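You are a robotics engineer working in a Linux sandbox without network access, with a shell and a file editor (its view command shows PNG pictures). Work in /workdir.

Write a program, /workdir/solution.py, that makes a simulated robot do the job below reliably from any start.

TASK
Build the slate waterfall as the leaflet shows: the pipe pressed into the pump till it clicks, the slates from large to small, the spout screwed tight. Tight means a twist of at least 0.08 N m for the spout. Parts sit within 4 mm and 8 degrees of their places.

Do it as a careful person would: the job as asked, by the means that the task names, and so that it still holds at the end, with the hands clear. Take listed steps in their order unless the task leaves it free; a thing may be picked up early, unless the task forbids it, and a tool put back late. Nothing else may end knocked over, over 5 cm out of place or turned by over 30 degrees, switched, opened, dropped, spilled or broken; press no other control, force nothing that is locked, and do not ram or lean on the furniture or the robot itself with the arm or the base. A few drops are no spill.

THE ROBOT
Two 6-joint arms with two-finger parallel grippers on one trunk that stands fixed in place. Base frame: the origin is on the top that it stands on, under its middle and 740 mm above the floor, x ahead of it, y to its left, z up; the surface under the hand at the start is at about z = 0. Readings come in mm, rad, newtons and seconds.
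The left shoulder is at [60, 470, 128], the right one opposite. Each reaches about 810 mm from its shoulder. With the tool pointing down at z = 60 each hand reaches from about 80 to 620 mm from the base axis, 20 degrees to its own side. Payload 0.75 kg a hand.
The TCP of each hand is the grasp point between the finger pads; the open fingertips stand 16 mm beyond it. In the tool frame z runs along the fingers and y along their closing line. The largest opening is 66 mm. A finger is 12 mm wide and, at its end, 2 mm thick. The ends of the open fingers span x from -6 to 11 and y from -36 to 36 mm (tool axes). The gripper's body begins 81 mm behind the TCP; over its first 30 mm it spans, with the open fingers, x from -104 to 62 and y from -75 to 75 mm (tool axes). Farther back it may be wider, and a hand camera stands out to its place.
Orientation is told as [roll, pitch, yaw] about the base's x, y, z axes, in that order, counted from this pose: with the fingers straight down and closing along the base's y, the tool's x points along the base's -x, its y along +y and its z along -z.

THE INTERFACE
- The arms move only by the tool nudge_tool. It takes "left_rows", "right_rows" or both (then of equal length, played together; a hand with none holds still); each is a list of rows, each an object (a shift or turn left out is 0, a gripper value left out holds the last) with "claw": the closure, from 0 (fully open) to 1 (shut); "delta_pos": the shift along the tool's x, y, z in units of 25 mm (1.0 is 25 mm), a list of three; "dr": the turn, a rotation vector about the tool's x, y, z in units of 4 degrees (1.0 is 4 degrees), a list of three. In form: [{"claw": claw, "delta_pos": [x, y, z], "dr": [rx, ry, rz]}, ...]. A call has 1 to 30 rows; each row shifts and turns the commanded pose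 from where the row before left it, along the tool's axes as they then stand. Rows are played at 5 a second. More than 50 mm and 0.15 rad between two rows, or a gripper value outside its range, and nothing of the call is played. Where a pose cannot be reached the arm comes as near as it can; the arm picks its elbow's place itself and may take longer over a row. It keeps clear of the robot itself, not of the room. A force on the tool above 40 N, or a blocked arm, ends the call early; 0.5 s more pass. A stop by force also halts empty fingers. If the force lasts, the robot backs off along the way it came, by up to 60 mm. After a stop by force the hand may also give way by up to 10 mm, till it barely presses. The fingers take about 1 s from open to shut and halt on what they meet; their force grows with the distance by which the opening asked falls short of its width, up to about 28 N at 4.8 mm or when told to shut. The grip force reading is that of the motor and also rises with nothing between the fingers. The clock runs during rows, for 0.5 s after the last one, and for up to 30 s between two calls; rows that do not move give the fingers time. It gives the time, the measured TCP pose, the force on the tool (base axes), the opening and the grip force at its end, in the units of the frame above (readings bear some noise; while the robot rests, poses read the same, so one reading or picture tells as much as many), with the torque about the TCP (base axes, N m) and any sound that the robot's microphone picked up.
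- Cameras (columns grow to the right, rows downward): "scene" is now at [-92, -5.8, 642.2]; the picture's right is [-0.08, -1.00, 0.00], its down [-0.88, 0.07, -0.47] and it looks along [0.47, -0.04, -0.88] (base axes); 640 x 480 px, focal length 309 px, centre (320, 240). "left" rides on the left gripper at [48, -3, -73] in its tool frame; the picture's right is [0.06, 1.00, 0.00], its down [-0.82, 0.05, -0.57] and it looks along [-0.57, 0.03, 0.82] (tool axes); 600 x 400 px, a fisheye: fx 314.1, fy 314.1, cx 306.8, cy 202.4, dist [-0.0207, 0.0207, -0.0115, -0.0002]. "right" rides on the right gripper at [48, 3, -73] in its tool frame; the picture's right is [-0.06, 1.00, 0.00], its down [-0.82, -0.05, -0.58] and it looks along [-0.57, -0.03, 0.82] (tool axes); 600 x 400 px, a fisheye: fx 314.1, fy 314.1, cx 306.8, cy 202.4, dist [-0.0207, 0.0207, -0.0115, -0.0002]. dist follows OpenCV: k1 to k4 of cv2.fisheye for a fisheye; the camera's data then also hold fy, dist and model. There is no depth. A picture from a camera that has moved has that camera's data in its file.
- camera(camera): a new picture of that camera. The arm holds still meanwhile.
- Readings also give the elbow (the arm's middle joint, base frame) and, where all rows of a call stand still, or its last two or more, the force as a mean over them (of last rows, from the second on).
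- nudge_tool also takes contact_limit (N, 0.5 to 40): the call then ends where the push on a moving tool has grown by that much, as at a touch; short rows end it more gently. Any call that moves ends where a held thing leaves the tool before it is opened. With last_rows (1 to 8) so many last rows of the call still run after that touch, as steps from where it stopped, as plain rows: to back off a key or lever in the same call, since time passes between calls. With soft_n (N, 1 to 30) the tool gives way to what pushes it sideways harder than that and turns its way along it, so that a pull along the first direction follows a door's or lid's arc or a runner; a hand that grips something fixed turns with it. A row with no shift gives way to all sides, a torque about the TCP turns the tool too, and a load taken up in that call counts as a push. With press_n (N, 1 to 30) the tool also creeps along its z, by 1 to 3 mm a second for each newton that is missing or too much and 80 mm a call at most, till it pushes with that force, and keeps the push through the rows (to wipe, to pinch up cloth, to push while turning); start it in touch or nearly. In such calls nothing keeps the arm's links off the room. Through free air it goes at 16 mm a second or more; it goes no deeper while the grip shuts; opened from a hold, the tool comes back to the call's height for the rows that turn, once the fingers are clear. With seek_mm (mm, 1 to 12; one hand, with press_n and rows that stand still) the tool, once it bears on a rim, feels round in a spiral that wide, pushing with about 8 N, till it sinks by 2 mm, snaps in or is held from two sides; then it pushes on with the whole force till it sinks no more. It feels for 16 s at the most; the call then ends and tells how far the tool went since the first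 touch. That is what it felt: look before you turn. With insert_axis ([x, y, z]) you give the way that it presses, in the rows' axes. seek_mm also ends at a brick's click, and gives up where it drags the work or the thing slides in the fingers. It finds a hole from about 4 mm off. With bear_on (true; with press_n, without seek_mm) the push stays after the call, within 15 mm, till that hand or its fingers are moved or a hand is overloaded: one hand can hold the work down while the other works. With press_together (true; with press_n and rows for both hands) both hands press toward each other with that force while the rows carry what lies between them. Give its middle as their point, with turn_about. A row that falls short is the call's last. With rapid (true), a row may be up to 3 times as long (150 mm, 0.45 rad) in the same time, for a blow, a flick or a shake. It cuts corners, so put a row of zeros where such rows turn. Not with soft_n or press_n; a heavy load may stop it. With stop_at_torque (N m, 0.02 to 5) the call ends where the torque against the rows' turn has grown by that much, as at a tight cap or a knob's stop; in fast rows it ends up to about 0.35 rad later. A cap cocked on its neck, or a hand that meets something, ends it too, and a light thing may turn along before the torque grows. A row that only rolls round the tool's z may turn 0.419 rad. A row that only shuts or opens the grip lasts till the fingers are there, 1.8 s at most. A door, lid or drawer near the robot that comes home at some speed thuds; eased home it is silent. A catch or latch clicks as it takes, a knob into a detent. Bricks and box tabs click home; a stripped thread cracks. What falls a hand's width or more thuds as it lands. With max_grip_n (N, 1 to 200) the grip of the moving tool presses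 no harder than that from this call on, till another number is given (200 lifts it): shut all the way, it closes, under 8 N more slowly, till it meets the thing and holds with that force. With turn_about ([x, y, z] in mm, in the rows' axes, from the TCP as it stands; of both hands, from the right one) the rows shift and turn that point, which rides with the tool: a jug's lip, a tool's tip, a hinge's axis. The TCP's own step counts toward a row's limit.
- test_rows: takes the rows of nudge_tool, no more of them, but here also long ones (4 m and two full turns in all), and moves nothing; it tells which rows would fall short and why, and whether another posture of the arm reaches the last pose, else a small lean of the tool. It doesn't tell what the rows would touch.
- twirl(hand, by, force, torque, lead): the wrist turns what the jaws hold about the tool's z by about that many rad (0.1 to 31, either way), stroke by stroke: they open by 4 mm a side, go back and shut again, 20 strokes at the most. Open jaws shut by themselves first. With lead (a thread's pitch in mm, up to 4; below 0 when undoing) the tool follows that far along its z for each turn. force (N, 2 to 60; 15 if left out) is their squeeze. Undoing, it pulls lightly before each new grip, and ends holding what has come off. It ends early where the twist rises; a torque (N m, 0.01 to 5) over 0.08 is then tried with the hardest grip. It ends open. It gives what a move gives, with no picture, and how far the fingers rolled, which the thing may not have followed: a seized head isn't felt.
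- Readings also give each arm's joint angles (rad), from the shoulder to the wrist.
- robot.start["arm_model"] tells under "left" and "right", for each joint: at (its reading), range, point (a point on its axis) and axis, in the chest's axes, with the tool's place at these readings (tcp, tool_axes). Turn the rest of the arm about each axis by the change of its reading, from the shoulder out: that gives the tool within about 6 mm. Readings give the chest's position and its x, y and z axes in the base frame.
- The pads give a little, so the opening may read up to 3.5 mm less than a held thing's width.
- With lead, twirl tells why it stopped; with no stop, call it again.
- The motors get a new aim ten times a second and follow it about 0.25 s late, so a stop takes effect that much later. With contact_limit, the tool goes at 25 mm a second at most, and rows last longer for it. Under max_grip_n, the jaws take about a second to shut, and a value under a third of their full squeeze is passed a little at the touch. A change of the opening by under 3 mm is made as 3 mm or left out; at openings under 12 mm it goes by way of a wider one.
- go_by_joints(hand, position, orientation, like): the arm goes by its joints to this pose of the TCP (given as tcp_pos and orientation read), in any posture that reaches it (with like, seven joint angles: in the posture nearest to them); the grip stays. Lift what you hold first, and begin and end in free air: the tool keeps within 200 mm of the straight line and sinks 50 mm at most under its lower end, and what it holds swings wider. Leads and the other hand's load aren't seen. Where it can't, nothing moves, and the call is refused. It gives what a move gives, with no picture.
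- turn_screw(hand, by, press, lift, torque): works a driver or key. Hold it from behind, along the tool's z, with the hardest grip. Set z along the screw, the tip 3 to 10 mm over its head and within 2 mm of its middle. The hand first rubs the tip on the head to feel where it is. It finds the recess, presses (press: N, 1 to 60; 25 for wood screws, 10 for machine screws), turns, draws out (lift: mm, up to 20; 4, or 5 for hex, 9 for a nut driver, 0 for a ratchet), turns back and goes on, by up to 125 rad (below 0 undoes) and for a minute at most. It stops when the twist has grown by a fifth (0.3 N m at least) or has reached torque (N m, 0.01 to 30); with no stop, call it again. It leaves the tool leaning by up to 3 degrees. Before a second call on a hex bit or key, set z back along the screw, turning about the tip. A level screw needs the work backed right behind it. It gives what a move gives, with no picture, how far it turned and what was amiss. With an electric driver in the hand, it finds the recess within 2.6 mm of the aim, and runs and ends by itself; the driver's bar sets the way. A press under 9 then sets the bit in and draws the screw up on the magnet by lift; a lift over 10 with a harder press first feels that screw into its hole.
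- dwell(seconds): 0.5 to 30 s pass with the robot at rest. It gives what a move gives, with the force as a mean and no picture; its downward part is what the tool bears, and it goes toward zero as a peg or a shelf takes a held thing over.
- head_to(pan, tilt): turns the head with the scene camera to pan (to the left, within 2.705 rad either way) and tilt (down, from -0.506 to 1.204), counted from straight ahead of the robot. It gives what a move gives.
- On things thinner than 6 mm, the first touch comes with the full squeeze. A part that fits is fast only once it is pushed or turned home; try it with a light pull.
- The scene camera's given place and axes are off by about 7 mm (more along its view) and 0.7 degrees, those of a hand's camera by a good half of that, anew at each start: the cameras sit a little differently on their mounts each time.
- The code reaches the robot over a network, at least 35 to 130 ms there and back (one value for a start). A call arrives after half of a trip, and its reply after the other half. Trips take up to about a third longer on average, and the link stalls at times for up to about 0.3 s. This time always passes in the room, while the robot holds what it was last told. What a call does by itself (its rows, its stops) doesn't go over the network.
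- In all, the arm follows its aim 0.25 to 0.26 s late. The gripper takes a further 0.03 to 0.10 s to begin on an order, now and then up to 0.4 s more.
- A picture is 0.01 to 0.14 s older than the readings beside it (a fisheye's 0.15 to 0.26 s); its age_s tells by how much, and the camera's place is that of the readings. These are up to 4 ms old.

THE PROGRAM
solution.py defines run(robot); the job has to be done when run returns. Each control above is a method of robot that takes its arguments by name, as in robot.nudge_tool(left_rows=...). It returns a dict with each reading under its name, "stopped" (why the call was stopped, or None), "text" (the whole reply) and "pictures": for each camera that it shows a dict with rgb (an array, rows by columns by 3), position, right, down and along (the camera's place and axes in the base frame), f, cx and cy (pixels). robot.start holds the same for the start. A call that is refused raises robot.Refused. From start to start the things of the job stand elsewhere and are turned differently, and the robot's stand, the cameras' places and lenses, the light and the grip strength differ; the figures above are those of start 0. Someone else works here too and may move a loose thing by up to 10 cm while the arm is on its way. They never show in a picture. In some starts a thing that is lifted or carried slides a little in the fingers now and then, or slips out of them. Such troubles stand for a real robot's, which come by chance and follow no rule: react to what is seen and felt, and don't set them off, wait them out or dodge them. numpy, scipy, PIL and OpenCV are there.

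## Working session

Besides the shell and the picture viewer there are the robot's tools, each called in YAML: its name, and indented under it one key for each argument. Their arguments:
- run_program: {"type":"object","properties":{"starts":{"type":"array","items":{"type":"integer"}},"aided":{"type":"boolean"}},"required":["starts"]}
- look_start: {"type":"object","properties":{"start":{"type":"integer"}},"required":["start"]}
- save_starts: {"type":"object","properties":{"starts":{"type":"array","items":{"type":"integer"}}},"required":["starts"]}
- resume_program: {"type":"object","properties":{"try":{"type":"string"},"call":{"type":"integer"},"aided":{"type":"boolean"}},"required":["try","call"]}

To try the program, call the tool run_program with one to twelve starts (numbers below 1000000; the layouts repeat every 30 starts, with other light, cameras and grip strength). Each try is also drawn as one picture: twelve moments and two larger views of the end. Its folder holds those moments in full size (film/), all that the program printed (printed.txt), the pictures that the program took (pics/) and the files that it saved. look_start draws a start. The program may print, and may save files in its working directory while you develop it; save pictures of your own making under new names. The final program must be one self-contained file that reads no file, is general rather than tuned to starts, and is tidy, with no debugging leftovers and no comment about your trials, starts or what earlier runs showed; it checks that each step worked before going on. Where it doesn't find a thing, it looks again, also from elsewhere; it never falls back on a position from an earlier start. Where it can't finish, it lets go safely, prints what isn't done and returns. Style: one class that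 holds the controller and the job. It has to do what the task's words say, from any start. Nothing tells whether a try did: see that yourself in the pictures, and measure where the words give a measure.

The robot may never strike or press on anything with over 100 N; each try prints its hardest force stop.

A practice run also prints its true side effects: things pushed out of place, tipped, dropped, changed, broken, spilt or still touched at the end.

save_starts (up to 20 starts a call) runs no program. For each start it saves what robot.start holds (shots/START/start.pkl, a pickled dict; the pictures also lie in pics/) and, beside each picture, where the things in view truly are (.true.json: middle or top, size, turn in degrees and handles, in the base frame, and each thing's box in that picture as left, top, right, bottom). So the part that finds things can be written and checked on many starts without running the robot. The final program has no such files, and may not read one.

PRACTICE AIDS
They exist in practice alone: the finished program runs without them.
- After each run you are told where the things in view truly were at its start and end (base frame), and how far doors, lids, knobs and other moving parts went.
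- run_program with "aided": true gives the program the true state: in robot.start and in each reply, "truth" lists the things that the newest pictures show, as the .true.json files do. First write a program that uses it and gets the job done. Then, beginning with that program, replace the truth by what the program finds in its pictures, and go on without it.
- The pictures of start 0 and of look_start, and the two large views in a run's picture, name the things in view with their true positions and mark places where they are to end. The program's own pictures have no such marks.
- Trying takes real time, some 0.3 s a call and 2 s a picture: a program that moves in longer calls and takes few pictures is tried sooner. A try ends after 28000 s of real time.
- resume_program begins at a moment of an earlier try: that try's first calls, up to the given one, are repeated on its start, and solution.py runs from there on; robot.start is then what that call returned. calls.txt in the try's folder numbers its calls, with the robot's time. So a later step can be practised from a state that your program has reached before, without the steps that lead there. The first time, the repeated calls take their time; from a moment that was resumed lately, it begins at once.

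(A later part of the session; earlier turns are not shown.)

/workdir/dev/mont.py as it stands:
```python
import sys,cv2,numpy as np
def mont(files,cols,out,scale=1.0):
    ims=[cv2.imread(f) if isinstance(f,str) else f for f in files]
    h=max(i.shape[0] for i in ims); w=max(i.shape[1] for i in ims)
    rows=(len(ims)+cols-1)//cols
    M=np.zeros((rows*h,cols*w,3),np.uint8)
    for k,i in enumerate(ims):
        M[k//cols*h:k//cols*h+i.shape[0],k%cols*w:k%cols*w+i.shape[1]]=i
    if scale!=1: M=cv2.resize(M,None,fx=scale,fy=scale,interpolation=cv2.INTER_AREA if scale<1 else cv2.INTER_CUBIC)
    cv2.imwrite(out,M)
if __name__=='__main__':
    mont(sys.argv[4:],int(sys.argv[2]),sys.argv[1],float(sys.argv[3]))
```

```bash
cd /workdir; ls runs/004_start0 runs/004_start0/pics; cat runs/004_start0/calls.txt | cut -c1-200 | head; cat > dev/showlog.py <<'E'
import pickle,sys,cv2,numpy as np
sys.path.insert(0,'dev')
from mont import mont
L=pickle.load(open(sys.argv[1],'rb'))
idx=eval(sys.argv[2]); cols=int(sys.argv[3]); sc=float(sys.argv[4])
ims=[]
for i in idx:
    c,p=list(L[i]['pictures'].items())[0]
    im=p['rgb'][:,:,::-1]
    if c!='scene': im=im[::-1,::-1]
    ims.append(np.ascontiguousarray(im))
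mont(ims,cols,'view/a.png',sc)
E
python3 dev/showlog.py runs/004_start0/log.pkl "range(0,9)" 3 1; python3 -c "
import pickle
L=pickle.load(open('runs/004_start0/log.pkl','rb'))
print(L[0].keys()); print(L[0]['truth'])"
```

```text
runs/004_start0:
calls.txt
film
film.png
log.pkl
pics
printed.txt
solution.py

runs/004_start0/pics:
000_left.json
000_left.png
000_right.json
000_right.png
000_scene.json
000_scene.png
002_left.json
002_left.png
005_left.json
005_left.png
008_left.json
008_left.png
010_left.json
010_left.png
012_left.json
012_left.png
014_left.json
014_left.png
017_left.json
017_left.png
019_left.json
019_left.png
021_left.json
021_left.png
023_left.json
023_left.png
026_left.json
026_left.png
028_left.json
028_left.png
030_left.json
030_left.png
1 1.4 s nudge_tool
2 1.4 s camera
3 2.8 s nudge_tool
4 4.1 s nudge_tool
5 4.2 s camera
6 5.3 s nudge_tool
7 5.4 s camera
8 6.5 s nudge_tool
9 6.6 s camera
10 8.2 s nudge_tool
dict_keys(['stopped', 'text', 'taken', 'truth', 'pictures'])
[{'name': 'waterfall basin', 'centre': [178.0, 9.0, 28.0], 'size': [220.0, 160.0, 56.0], 'yaw': 2.0, 'tilt': 0, 'foot_top_z': [0.0, 56.0]}, {'name': 'cordless pump', 'centre': [396.0, 75.0, 17.0], 'size': [40.0, 32.0, 34.0], 'yaw': -100.0, 'tilt': 0, 'foot_top_z': [0.0, 34.0]}, {'name': 'filter jacket', 'centre': [35.0, 168.0, 13.0], 'size': [58.0, 50.0, 26.0], 'yaw': -119.0, 'tilt': 0, 'foot_top_z': [0.0, 26.0]}, {'name': 'basin deck', 'centre': [334.0, 295.0, 11.0], 'size': [208.0, 148.0, 21.0], 'yaw': -90.0, 'tilt': 0, 'foot_top_z': [0.0, 21.0]}, {'name': 'largest slate', 'centre': [189.0, -203.0, 5.0], 'size': [124.0, 56.0, 10.0], 'yaw': -84.0, 'tilt': 0, 'foot_top_z': [0.0, 10.0]}, {'name': 'spacer', 'centre': [347.0, -129.0, 7.0], 'size': [24.0, 24.0, 14.0], 'yaw': -92.0, 'tilt':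 0, 'foot_top_z': [0.0, 14.0]}, {'name': 'large slate', 'centre': [414.0, -182.0, 5.0], 'size': [106.0, 52.0, 10.0], 'yaw': -84.0, 'tilt': 0, 'foot_top_z': [0.0, 10.0]}, {'name': 'spacer', 'centre': [355.0, -453.0, 7.0], 'size': [24.0, 24.0, 14.0], 'yaw': 47.0, 'tilt': 0, 'foot_top_z': [0.0, 14.0]}, {'name': 'middle slate', 'centre': [386.0, -47.0, 5.0], 'size': [88.0, 48.0, 10.0], 'yaw': 47.0, 'tilt': 0, 'foot_top_z': [0.0, 10.0]}, {'name': 'spacer', 'centre': [357.0, -303.0, 7.0], 'size': [24.0, 24.0, 14.0], 'yaw': -123.0, 'tilt': 0, 'foot_top_z': [0.0, 14.0]}, {'name': 'small slate', 'centre': [31.0, -131.0, 5.0], 'size': [70.0, 44.0, 10.0], 'yaw': -117.0, 'tilt': 0, 'foot_top_z': [0.0, 10.0]}, {'name': 'spacer', 'centre': [438.0, -363.0, 7.0], 'size': [24.0, 24.0, 14.0], 'yaw': -86.0, 'tilt': 0, 'foot_top_z': [0.0, 14.0]}, {'name': 'smallest slate', 'centre': [276.0, -313.0, 5.0], 'size': [52.0, 40.0, 10.0], 'yaw': 160.0, 'tilt': 0, 'foot_top_z': [0.0, 10.0]}, {'name': 'plant cup', 'centre': [161.0, -342.0, 33.0], 'size': [38.0, 38.0, 66.0], 'yaw': -166.0, 'tilt': 0, 'foot_top_z': [0.0, 66.0]}, {'name': 'plant cup', 'centre': [349.0, -509.0, 33.0], 'size': [38.0, 38.0, 66.0], 'yaw': -8.0, 'tilt': 0, 'foot_top_z': [0.0, 66.0]}, {'name': 'riser pipe', 'centre': [158.0, 322.0, 84.0], 'size': [12.0, 12.0, 158.0], 'yaw': -101.0, 'tilt': 0, 'foot_top_z': [5.0, 163.0]}]
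```

View /workdir/view/a.png

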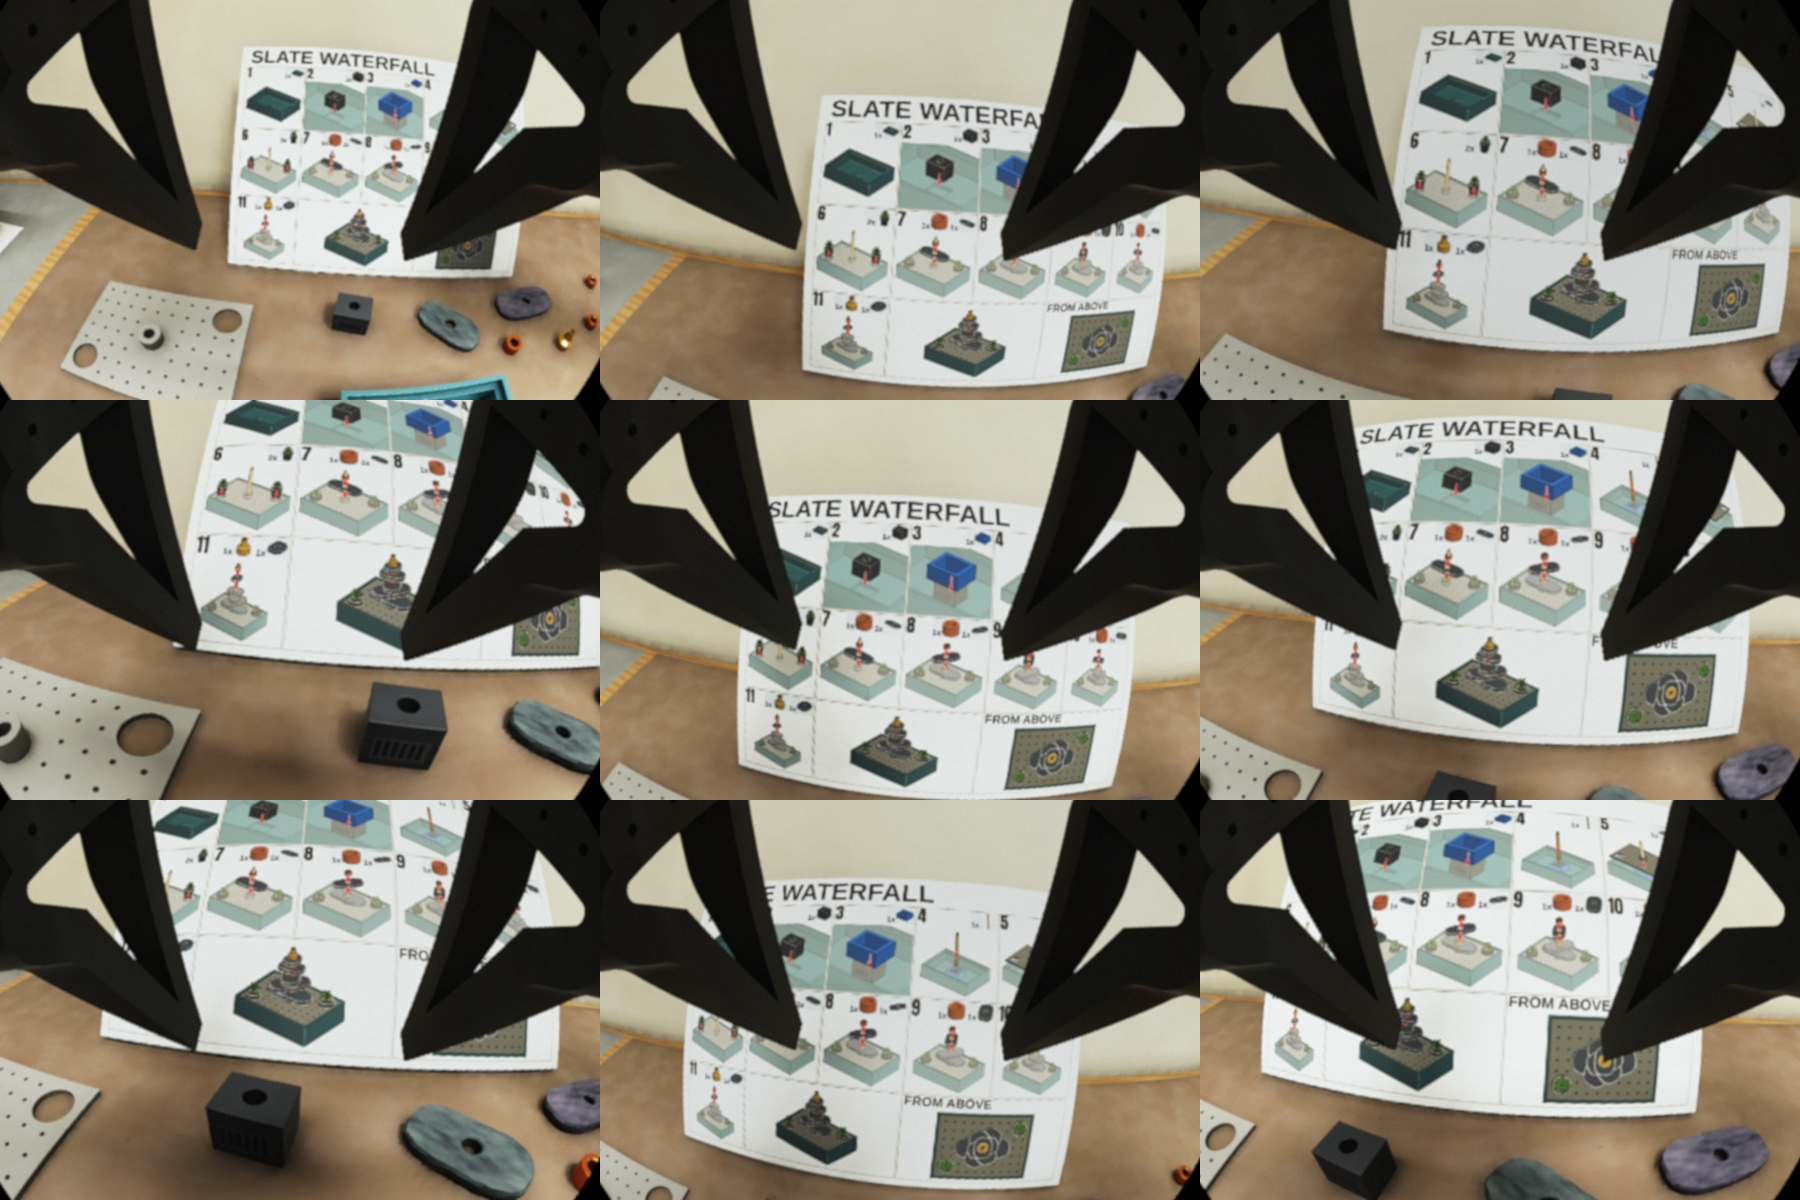

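```bash
cd /workdir; cat > dev/kin0.py <<'E'
import pickle,numpy as np
from scipy.spatial.transform import Rotation as Rot
np.set_printoptions(precision=3,suppress=True,linewidth=150)
for s in (0,7):
  d=pickle.load(open(f'shots/{s}/start.pkl','rb'))
  for h in('left','right'):
    m=d['arm_model'][h]
    P=np.array(m['point']);A=np.array(m['axis']);t=np.array(m['tcp']);T=np.array(m['tool_axes']).T
    for j in range(7):
        if j==2: continue
        R=Rot.from_rotvec(-A[j]*m['at'][j]).as_matrix(); c=P[j].copy()
        P[j+1:]=(P[j+1:]-c)@R.T+c; A[j+1:]=A[j+1:]@R.T; t=R@(t-c)+c; T=R@T
    print(s,h);print(np.c_[P,A]);print(t,T.T.ravel())
E
python3 dev/kin0.py
```

```text
0 left
[[ 60.    470.    -48.      0.      0.     -1.   ]
 [ 60.    470.      0.      0.      1.      0.   ]
 [ 60.    470.      0.      0.      0.      0.   ]
 [119.489 469.968 300.072   0.      1.     -0.   ]
 [119.508 470.002 500.131   0.     -0.     -1.   ]
 [119.507 469.97  600.061  -0.      1.     -0.   ]
 [119.437 470.018 704.787  -0.     -0.     -1.   ]]
[119.407 470.059 799.813] [ 1.    -0.001  0.001  0.001  1.    -0.    -0.001  0.     1.   ]
0 right
[[  60.    -470.     -48.       0.       0.       1.   ]
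 [  60.    -470.      -0.       0.       1.       0.   ]
 [  60.    -470.      -0.       0.       0.       0.   ]
 [ 119.544 -469.958  300.023    0.       1.      -0.   ]
 [ 119.462 -470.038  500.013   -0.      -0.       1.   ]
 [ 119.472 -470.007  600.01     0.       1.       0.   ]
 [ 119.446 -470.059  704.732   -0.      -0.       1.   ]]
[ 119.398 -470.05   799.75 ] [ 1.     0.001  0.001 -0.001  1.    -0.    -0.001 -0.     1.   ]
7 left
[[ 60.    470.    -48.      0.      0.     -1.   ]
 [ 60.    470.      0.      0.      1.      0.   ]
 [ 60.    470.      0.      0.      0.      0.   ]
 [119.57  470.004 300.046   0.      1.     -0.   ]
 [119.545 469.988 500.02    0.     -0.     -1.   ]
 [119.594 470.036 600.029  -0.      1.     -0.   ]
 [119.583 470.014 704.748   0.     -0.     -1.   ]]
[119.562 470.002 799.765] [ 1.    -0.001  0.001  0.001  1.     0.    -0.001  0.     1.   ]
7 right
[[  60.    -470.     -48.       0.       0.       1.   ]
 [  60.    -470.       0.       0.       1.       0.   ]
 [  60.    -470.       0.       0.       0.       0.   ]
 [ 119.501 -469.988  300.058    0.       1.      -0.   ]
 [ 119.502 -470.023  500.132   -0.       0.       1.   ]
 [ 119.457 -469.991  600.115    0.       1.       0.   ]
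 [ 119.416 -469.962  704.836   -0.      -0.       1.   ]]
[ 119.373 -469.954  799.855] [ 1.     0.001  0.001 -0.001  1.    -0.    -0.001 -0.     1.   ]
```

View /workdir/runs/004_start0/film.png

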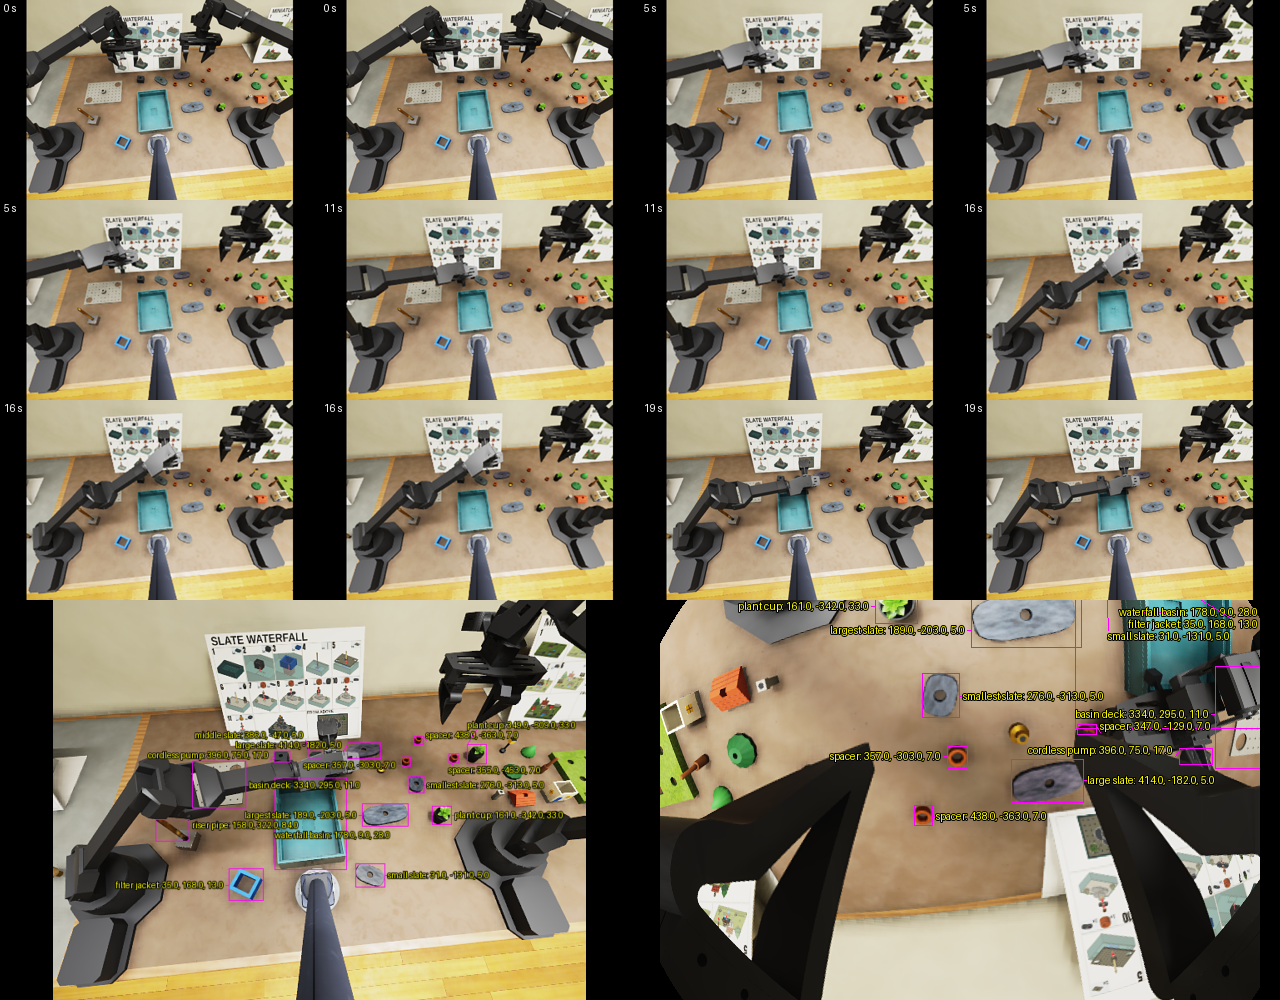

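```bash
cd /workdir; cat > dev/kin.py <<'E'
import numpy as np, pickle, math, cv2
from scipy.spatial.transform import Rotation as Rot
R0=np.diag([-1.,1,-1])
def ori2R(o): return Rot.from_euler('xyz',o).as_matrix()@R0
def R2ori(R): return Rot.from_matrix(R@R0).as_euler('xyz')
def Rz(a): c,s=math.cos(a),math.sin(a); return np.array([[c,-s,0],[s,c,0],[0,0,1.]])
def Ry(a): c,s=math.cos(a),math.sin(a); return np.array([[c,0,s],[0,1.,0],[-s,0,c]])
def Rx(a): c,s=math.cos(a),math.sin(a); return np.array([[1.,0,0],[0,c,-s],[0,s,c]])
def wrap(a): return (a+np.pi)%(2*np.pi)-np.pi
SH={'left':np.array([60.,470,128]),'right':np.array([60.,-470,128])}
SG={'left':np.array([-1.,1,1,-1,1,-1]),'right':np.ones(6)}
LO=np.array([-3.054,-1.815,0.035,-3.054,-1.8326,-3.054]);HI=np.array([3.054,1.2217,3.1067,3.054,2.199,3.054])
def fk(h,q,full=False):
    R1=Rz(q[0]);R2=R1@Ry(q[1]);e=SH[h]+R2@[59.5,0,300];R3=R2@Ry(q[2]);w=e+R3@[0,0,300]
    R4=R3@Rz(q[3]);R5=R4@Ry(q[4]);R=R5@Rz(q[5]);p=w+R[:,2]*199.8
    if full:
        A=np.array([R1[:,2],R1[:,1],R2[:,1],R3[:,2],R4[:,1],R[:,2]]);P=np.array([SH[h],SH[h],e,w,w,w])
        return p,R,np.r_[np.cross(A,p-P).T,A.T]
    return p,R
def ik(h,p,R,near=None):
    w=np.array(p)-R[:,2]*199.8-SH[h]; r=math.hypot(w[0],w[1]); d=math.hypot(r,w[2]); L1=math.hypot(59.5,300)
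    if d>L1+300-0.5 or d<30: return None
    b=math.atan2(r,w[2]); a1=b-math.acos((L1*L1+d*d-9e4)/(2*L1*d)); a2=b+math.acos((9e4+d*d-L1*L1)/(600*d))
    q0=math.atan2(w[1],w[0]); q1=a1-math.atan2(59.5,300); q2=a2-q1
    M=(Rz(q0)@Ry(a2)).T@R
    q4=math.acos(np.clip(M[2,2],-1,1)); q3=math.atan2(M[1,2],M[0,2]); q5=math.atan2(M[2,1],-M[2,0])
    S=[np.array([q0,q1,q2,q3,q4,q5]),np.array([q0,q1,q2,wrap(q3+np.pi),-q4,wrap(q5+np.pi)])]
    if near is None: return S[0]
    return min(S,key=lambda q:abs(q[3]-near[3])+abs(q[4]-near[4]))
def okq(q,m=0.03): return q is not None and np.all(q>LO+m) and np.all(q<HI-m)
def qread(h,r): return np.delete(np.array(r[h+'_joint angles']),2)*SG[h]
def camR(p): return np.array([p['right'],p['down'],p['along']]).T
def rays(p,uv):
    uv=np.atleast_2d(np.array(uv,float)); x=(uv[:,0]-p['cx'])/p['f']; y=(uv[:,1]-p['cy'])/p.get('fy',p['f'])
    if 'dist' in p:
        rd=np.hypot(x,y)+1e-12; t=rd.copy(); k=p['dist']
        for _ in range(6): t=rd/(1+k[0]*t**2+k[1]*t**4+k[2]*t**6+k[3]*t**8)
        return np.c_[x/rd*np.sin(t),y/rd*np.sin(t),np.cos(t)]
    v=np.c_[x,y,np.ones(len(x))]; return v/np.linalg.norm(v,axis=1)[:,None]
def projc(p,X):
    X=np.atleast_2d(X)
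    if 'dist' in p:
        r=np.hypot(X[:,0],X[:,1])+1e-12;t=np.arctan2(r,X[:,2]);k=p['dist'];s=t*(1+k[0]*t**2+k[1]*t**4+k[2]*t**6+k[3]*t**8)/r
    else: s=1/X[:,2]
    return np.c_[p['cx']+p['f']*s*X[:,0],p['cy']+p.get('fy',p['f'])*s*X[:,1]]
def proj(p,X): return projc(p,(np.atleast_2d(X)-p['position'])@camR(p))
def onz(p,uv,z):
    d=rays(p,uv)@camR(p).T; return p['position']+d*((z-p['position'][2])/d[:,2])[:,None]
class X:
    def __init__(s,robot):
        s.r=robot; s.last=robot.start; s.log=[]; s.moves=[]
        s.q={h:ik(h,*s.pose(h),qread(h,s.last)) for h in('left','right')}
    def pose(s,h): return np.array(s.last[h+'_tcp_pos'],float),ori2R(s.last[h+'_orientation'])
    def torows(s,h,Q,claw=None):
        out=[];p0,Ra=fk(h,s.q[h])
        for q in Q:
            p,R=fk(h,q)
            row={'delta_pos':(Ra.T@(p-p0)/25).tolist(),'dr':(Rot.from_matrix(Ra.T@R).as_rotvec()/math.radians(4)).tolist()}
            if claw is not None: row['claw']=claw
            out.append(row);p0,Ra=p,R
        s.q[h]=Q[-1]; return out
    def play(s,h,Q,claw=None,v=True,**kw):
        rows=s.torows(h,Q,claw)
        for i in range(0,len(rows),30): s.last=s.r.nudge_tool(**{h+'_rows':rows[i:i+30]},**kw)
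        p,R=fk(h,s.q[h]);pp,RR=s.pose(h); qm=ik(h,pp,RR,s.q[h])
        s.moves.append((h,s.q[h],{k:v for k,v in s.last.items() if k not in('text','truth')}))
        if v: print(h,'cmd',np.round(p,1),'err',np.round(pp-p,1),'dq',None if qm is None else np.round(1000*(qm-s.q[h]),1),'F',s.last[h+'_contact_force'],s.last['stopped'] or '','t',s.last['time_s'])
        return s.last
    def move(s,h,p,R,step=35,claw=None,joint=False,**kw):
        p=np.array(p,float); q1=ik(h,p,R,s.q[h]); q0=s.q[h]
        if not okq(q1): print('UNREACHABLE',h,p,q1); return None
        p0,Ra=fk(h,q0); rv=Rot.from_matrix(Ra.T@R).as_rotvec()
        if joint:
            n=1
            while True:
                Q=[q0+(q1-q0)*i/n for i in range(n+1)];F=[fk(h,q) for q in Q]
                if all(np.linalg.norm(a[0]-b[0])<step and Rot.from_matrix(a[1].T@b[1]).magnitude()<0.13 for a,b in zip(F,F[1:])): break
                n+=1
            Q=Q[1:]
        else:
            n=max(1,int(math.ceil(max(np.linalg.norm(p-p0)/step,np.linalg.norm(rv)/0.12))));Q=[];q=q0
            for i in range(1,n+1):
                q=ik(h,p0+(p-p0)*i/n,Ra@Rot.from_rotvec(rv*i/n).as_matrix(),q)
                if not okq(q): print('PATH UNREACHABLE',h,p); return None
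                Q.append(q)
        return s.play(h,Q,claw,**kw)
    def pic(s,c,tag=''):
        r=dict(s.r.camera(camera=c)); r['read']={k:v for k,v in s.last.items() if k not in('text','truth')}; r['tag']=tag; s.log.append(r); return r
    def save(s): pickle.dump(s.log,open('log.pkl','wb')); pickle.dump(s.moves,open('moves.pkl','wb'))
E
cat > dev/t1.py <<'E'
import sys; sys.path.insert(0,'dev')
from kin import *
np.set_printoptions(precision=3,suppress=True,linewidth=150)
d=pickle.load(open('shots/0/start.pkl','rb'))
for h in('left','right'):
    print(qread(h,d),ik(h,d[h+'_tcp_pos'],ori2R(d[h+'_orientation'])))
p=d['pictures']['scene']
print(onz(p,[(368,169)],0))
L=pickle.load(open('runs/004_start0/log.pkl','rb'))
def tri(obs):
    A=np.zeros((3,3));b=np.zeros(3)
    for p,uv in obs:
        v=(rays(p,uv)@camR(p).T)[0];M=np.eye(3)-np.outer(v,v);A+=M;b+=M@p['position']
    return np.linalg.solve(A,b)
f=lambda i,u,v:(L[i]['pictures']['left'],(599-u,399-v))
print('TL',tri([f(0,243,47),f(1,222,95),f(2,222,27)]))
print('BL',tri([f(0,228,262),f(1,203,369),f(2,183,329),f(3,174,246),f(5,113,308)]))
print('BR',tri([f(0,512,276),f(1,546,367),f(5,538,334),f(8,495,313)]))
print('TR',tri([(p,(373,32)),f(0,525,70)]))
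E
python3 dev/t1.py
```

```text
[-0.916  0.342  1.134 -0.002  1.688 -0.909] [-0.916  0.342  1.135 -0.001  1.687 -0.91 ]
[ 0.871  0.086  1.403 -0.002  1.674  0.867] [ 0.872  0.085  1.402 -0.003  1.674  0.867]
[[ 454.387 -181.659    0.   ]]
TL [656.256 228.35  264.912]
BL [485.948 232.277  -8.036]
BR [ 464.709 -204.617   -6.741]
TR [ 553.028 -168.521  291.954]
```

```bash
cd /workdir; cat dev/kin.py > solution.py; cat >> solution.py <<'E'
CAM={'left':np.array([48,-3,-73.]),'right':np.array([48,3,-73.])}
def run(robot):
    x=X(robot)
    x.move('left',[250,300,280],ori2R([0,0,0]))
    R=ori2R([0,-0.65,0])
    def look(h,y,z,d=135,yaw=0):
        T=np.array([465+z*0.33,y,z]); RR=Rz(yaw)@R; al=RR@[-0.57,0,0.82]
        if x.move(h,T-al*d-RR@CAM[h],RR): x.pic(h)
    for y,z in((-120,215),(-120,135),(-115,55),(-40,135),(-40,215)): look('right',y,z)
    look('right',15,55,yaw=0.25); look('right',40,135,yaw=0.3);look('right',40,215,yaw=0.35)
    x.move('right',[250,-300,280],ori2R([0,0,0]))
    for y,z in((160,215),(160,135),(160,55),(90,135),(90,215)): look('left',y,z)
    x.move('left',[300,60,180],ori2R([0,0,0]))
    # side views of the left gripper
    x.move('right',[300,-150,250],ori2R([0,0,1.57]),joint=True)
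    x.move('right',[280,-110,270],Rz(1.57)@ori2R([0,-0.95,0]))
    x.pic('right')
    x.move('left',[300,60,180],ori2R([0,0,-0.8]));x.pic('right')
    x.move('left',[300,60,180],ori2R([0,0,-1.57]));x.pic('right')
    x.move('left',[300,60,180],ori2R([0,0,-1.57]),claw=1); x.play('left',[x.q['left']]*5);x.pic('right');x.pic('left');x.pic('scene')
    x.save()
E
```

```text
(no output)
```

run_program:
  starts: [0]

```text
start 0: the program ran to its end; ended at 37 s after 39 calls; force stops 0; side effects: none; picture: runs/005_start0/film.png
truly, at the start (base frame, mm): waterfall basin middle [178.0, 9.0, 28.0], turned 2.0 degrees; cordless pump middle [396.0, 75.0, 17.0], turned -100.0 degrees; filter jacket middle [35.0, 168.0, 13.0], turned -119.0 degrees; basin deck middle [334.0, 295.0, 11.0], turned -90.0 degrees; largest slate middle [189.0, -203.0, 5.0], turned -84.0 degrees; spacer middle [347.0, -129.0, 7.0], turned -92.0 degrees; large slate middle [414.0, -182.0, 5.0], turned -84.0 degrees; spacer middle [355.0, -453.0, 7.0], turned 47.0 degrees; middle slate middle [386.0, -47.0, 5.0], turned 47.0 degrees; spacer middle [357.0, -303.0, 7.0], turned -123.0 degrees; small slate middle [31.0, -131.0, 5.0], turned -117.0 degrees; spacer middle [438.0, -363.0, 7.0], turned -86.0 degrees; smallest slate middle [276.0, -313.0, 5.0], turned 160.0 degrees; plant cup middle [161.0, -342.0, 33.0], turned -166.0 degrees; plant cup middle [349.0, -509.0, 33.0], turned -8.0 degrees; riser pipe middle [158.0, 322.0, 84.0], turned -101.0 degrees
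truly, at the end (base frame, mm): waterfall basin middle [178.0, 9.0, 28.0], turned 2.0 degrees; cordless pump middle [396.0, 75.0, 17.0], turned -100.0 degrees; filter jacket middle [35.0, 168.0, 13.0], turned -119.0 degrees; basin deck middle [334.0, 295.0, 11.0], turned -90.0 degrees; largest slate middle [189.0, -203.0, 5.0], turned -84.0 degrees; spacer middle [347.0, -129.0, 7.0], turned -92.0 degrees; large slate middle [414.0, -182.0, 5.0], turned -84.0 degrees; spacer middle [355.0, -453.0, 7.0], turned 47.0 degrees; middle slate middle [386.0, -47.0, 5.0], turned 47.0 degrees; spacer middle [357.0, -303.0, 7.0], turned -123.0 degrees; small slate middle [31.0, -131.0, 5.0], turned -117.0 degrees; spacer middle [438.0, -363.0, 7.0], turned -86.0 degrees; smallest slate middle [276.0, -313.0, 5.0], turned 160.0 degrees; plant cup middle [161.0, -342.0, 33.0], turned -166.0 degrees; plant cup middle [349.0, -509.0, 33.0], turned -8.0 degrees; riser pipe middle [158.0, 322.0, 84.0], turned -101.0 degrees
left cmd [250. 300. 280.] err [-1.2 -4.4 -0.1] dq [-14.6   3.   -2.3  -1.7  -6.4 -12.8] F [1.6, -2.9, 1.8]  t 2.0
right cmd [ 490.1 -123.   227.5] err [-6.3  1.7 -1.4] dq [ 8.7 -2.1  0.8 11.1 18.2 -3.6] F [-4.6, -4.8, -2.2]  t 3.7
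right cmd [ 463.7 -123.   147.5] err [ 1.5 -0.8 -5.2] dq [ -5.   16.6 -15.3  14.8  15.4 -10.5] F [4.6, 4.8, 0.0]  t 4.9
right cmd [ 437.3 -118.    67.5] err [3.5 0.2 6.3] dq [ -6.6  -3.9 -18.   17.3  11.8 -15.4] F [0.9, 1.3, 1.9]  t 6.1
right cmd [463.7 -43.  147.5] err [ 1.2 -3.7  0.8] dq [-6.  -3.6  1.   5.2  7.8 -2.8] F [-3.4, -5.2, -0.6]  t 7.6
right cmd [490.1 -43.  227.5] err [-3.   2.4  0.2] dq [  6.4   9.7 -20.5   1.9  18.3  -2.2] F [-4.8, -7.1, -2.7]  t 8.8
right cmd [439.5   0.7  67.5] err [ 5.3 -1.   6.6] dq [ -8.2   0.9 -24.5  10.7  19.3 -16.6] F [0.0, -0.1, 2.2]  t 10.4
right cmd [466.6  23.6 147.5] err [-2.3  1.9 -0.1] dq [  5.1   7.7 -16.    2.5  15.8  -2. ] F [-4.7, -7.6, -2.2]  t 11.6
UNREACHABLE right [493.89703791  21.45584999 227.49221276] None
right cmd [ 250. -300.  280.] err [-0.5  0.6  0. ] dq [ 5.  -4.6  3.9 -2.5 -6.6  4.6] F [1.9, 3.4, 2.5]  t 14.6
left cmd [490.1 163.  227.5] err [-3.4  5.8 -2.7] dq [  6.6 -13.1  21.2 -12.    4.7   5.1] F [-3.9, 5.1, -2.0]  t 16.9
left cmd [463.7 163.  147.5] err [1.3 2.2 0. ] dq [  7.5   1.5  -6.5 -14.7   7.4   8.9] F [2.4, -1.4, 1.8]  t 18.2
left cmd [437.3 163.   67.5] err [2.6 0.6 4.4] dq [  6.8  -5.3  -9.6 -15.4   4.7  10.5] F [0.7, 0.2, 1.8]  t 19.4
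left cmd [463.7  93.  147.5] err [-0.3  3.9 -1. ] dq [ 5.3 -7.2 12.6 -4.5 -1.8 -3.1] F [-2.9, 4.4, -0.8]  t 20.8
left cmd [490.1  93.  227.5] err [-4.7  1.6 -1. ] dq [ -3.6 -16.3  27.3  -2.7  -5.4  -5.5] F [-4.4, 5.4, -1.7]  t 22.0
left cmd [300.  60. 180.] err [ 5.  -1.3 -4.6] dq [  3.5  20.2 -16.8   9.9   3.5   7.5] F [4.7, -5.7, 0.6]  t 23.8
right cmd [ 300. -150.  250.] err [ 0.8 -2.1  0. ] dq [-4.1 -0.6  0.8 -1.3  5.  10.8] F [-3.5, -4.6, -2.6]  t 26.9
right cmd [ 280. -110.  270.] err [-0.5  1.7 -2.4] dq [  4.8  12.3 -13.  -16.3  13.3   9.9] F [3.5, 3.5, 1.6]  t 29.1
left cmd [300.  60. 180.] err [ 2.2 -1.1 -5.4] dq [  2.8  18.2 -10.9  -0.1   5.1  -8.1] F [3.9, -6.2, 1.9]  t 31.2
left cmd [300.  60. 180.] err [ 1.8  0.7 -6. ] dq [  2.9  14.8  -3.4   2.7   5.5 -12.2] F [0.8, -0.8, -1.2]  t 33.2
left cmd [300.  60. 180.] err [ 1.9  0.3 -5.8] dq [ 2.7 14.6 -3.7  2.6  3.8 -8.4] F [0.9, -0.7, -1.2]  t 34.8
left cmd [300.  60. 180.] err [ 1.8  0.3 -5.5] dq [ 2.9 13.  -2.2  1.6  2.1 -7.1] F [-0.2, -1.0, -1.5]  t 36.4
```

```bash
cd /workdir; cat > dev/t2.py <<'E'
import sys; sys.path.insert(0,'dev')
from kin import *
from mont import mont
L=pickle.load(open('runs/005_start0/log.pkl','rb'))
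ims=[]
for i in range(12):
    p=list(L[i]['pictures'].values())[0]
    # pinhole crop, upright
    u,v=np.meshgrid(np.arange(-240,240),np.arange(-260,260))
    Xc=np.c_[-u.ravel()/560,-v.ravel()/560,np.ones(u.size)]
    m=projc(p,Xc).reshape(*u.shape,2).astype(np.float32)
    ims.append(cv2.remap(p['rgb'][:,:,::-1],m[...,0],m[...,1],cv2.INTER_CUBIC))
mont(ims,4,'view/a.png')
E
python3 dev/t2.py
```

```text
(no output)
```

View /workdir/view/a.png

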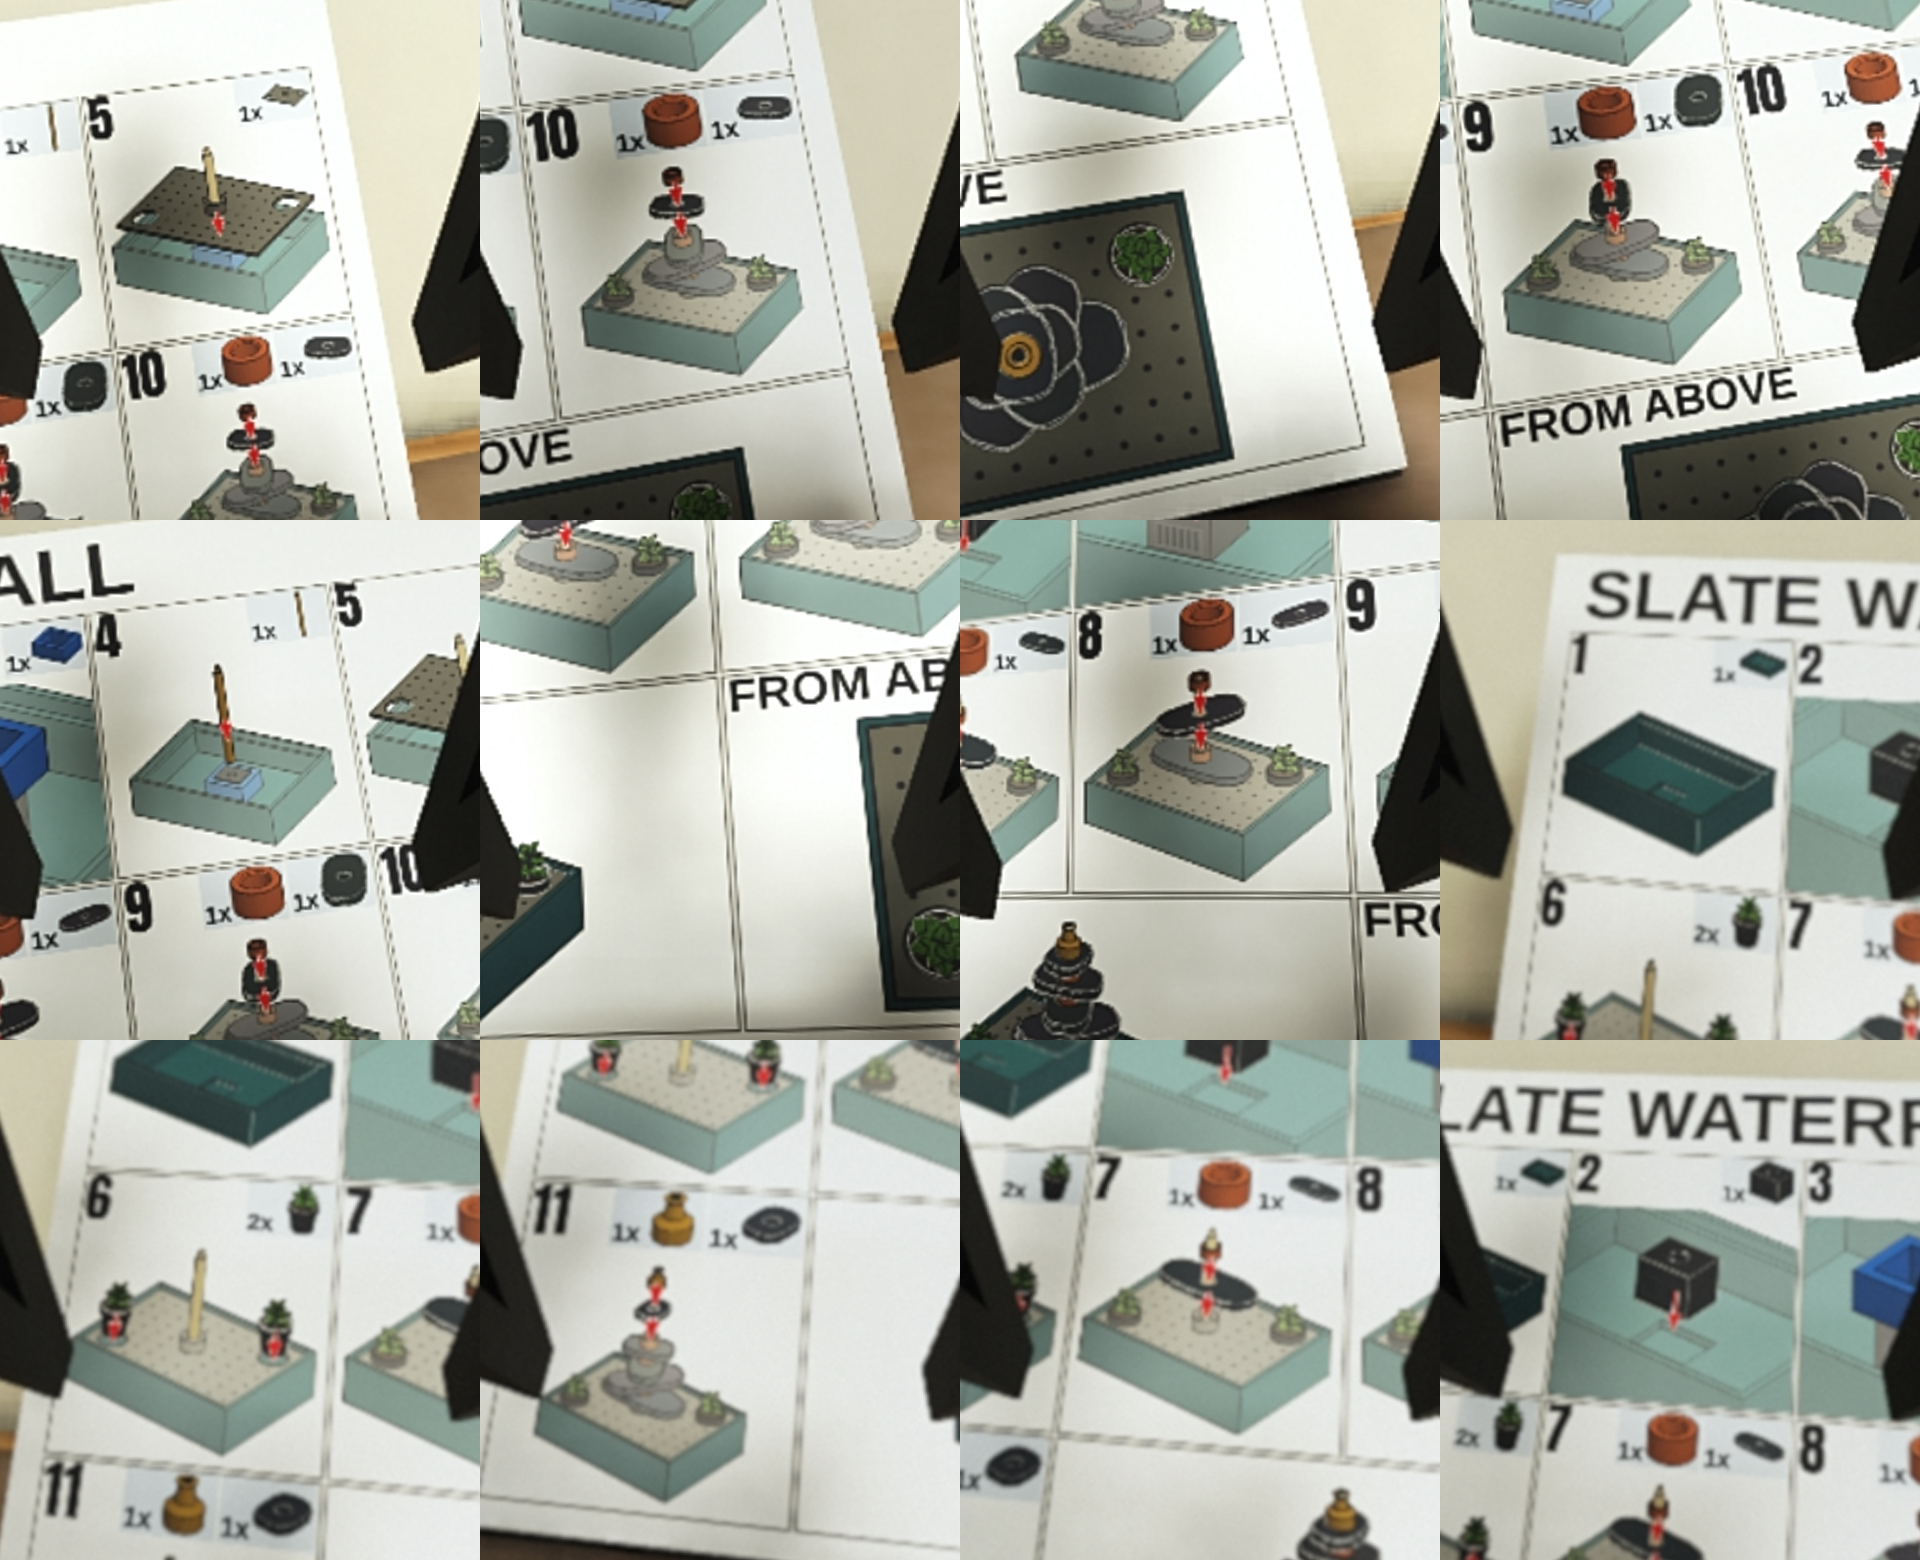

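```bash
cd /workdir; python3 dev/showlog.py runs/005_start0/log.pkl "range(12,18)" 3 1
```

```text
(no output)
```

View /workdir/view/a.png

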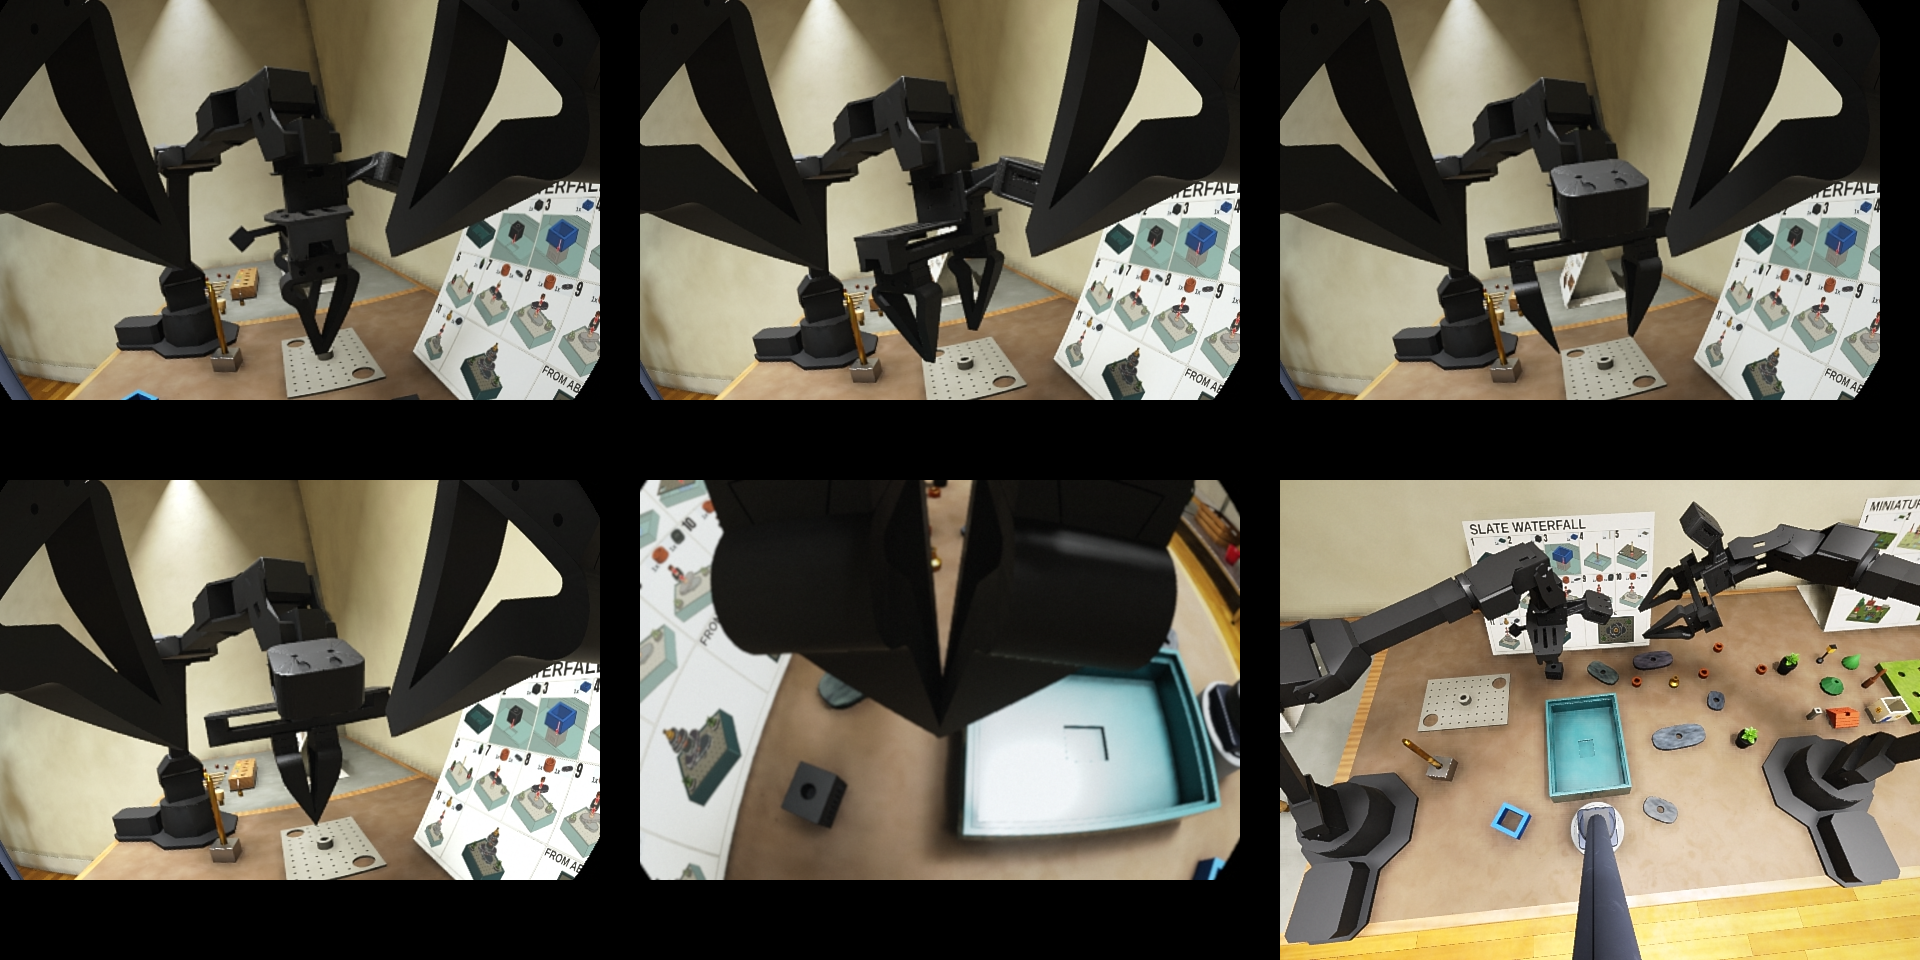

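```bash
cd /workdir; cat dev/kin.py > solution.py; cat >> solution.py <<'E'
CAM={'left':np.array([48,-3,-73.]),'right':np.array([48,3,-73.])}
def run(robot):
    x=X(robot); T={t['name']:t for t in robot.start['truth']}
    rng=np.random.default_rng(1)
    h='left'
    p,R=x.pose(h); x.move(h,[p[0],p[1],max(p[2],260)],R,v=False)
    x.move('right',[250,-380,280],ori2R([0,0,0]),v=False)
    D=np.array(T['basin deck']['centre']); az=math.atan2(D[1]-470,D[0]-60)
    n=0
    while n<40:
        yaw=az+rng.uniform(-2.2,2.2); RR=Rz(yaw)@ori2R([rng.uniform(-.35,.35),rng.uniform(-.5,.5),0])
        al=RR@[-0.57,0,0.82]; d=rng.uniform(200,330)
        c=D+np.r_[rng.uniform(-30,30,2),0]-al*d
        p=c-RR@CAM[h]
        q=ik(h,p,RR,x.q[h])
        if not okq(q,0.1) or p[2]<190 and np.linalg.norm(p[:2]-T['riser pipe']['centre'][:2])<170 or p[2]<110 or np.linalg.norm(p[:2]-[60,470])<200 or q[4]<0.5: continue
        if abs(q[5]-x.q[h][5])>1.2: continue
        if x.move(h,p,RR,joint=True,v=False): x.play(h,[x.q[h]]*2,v=False); x.pic(h,'deck'); n+=1
    x.save()
E
```

```text
(no output)
```

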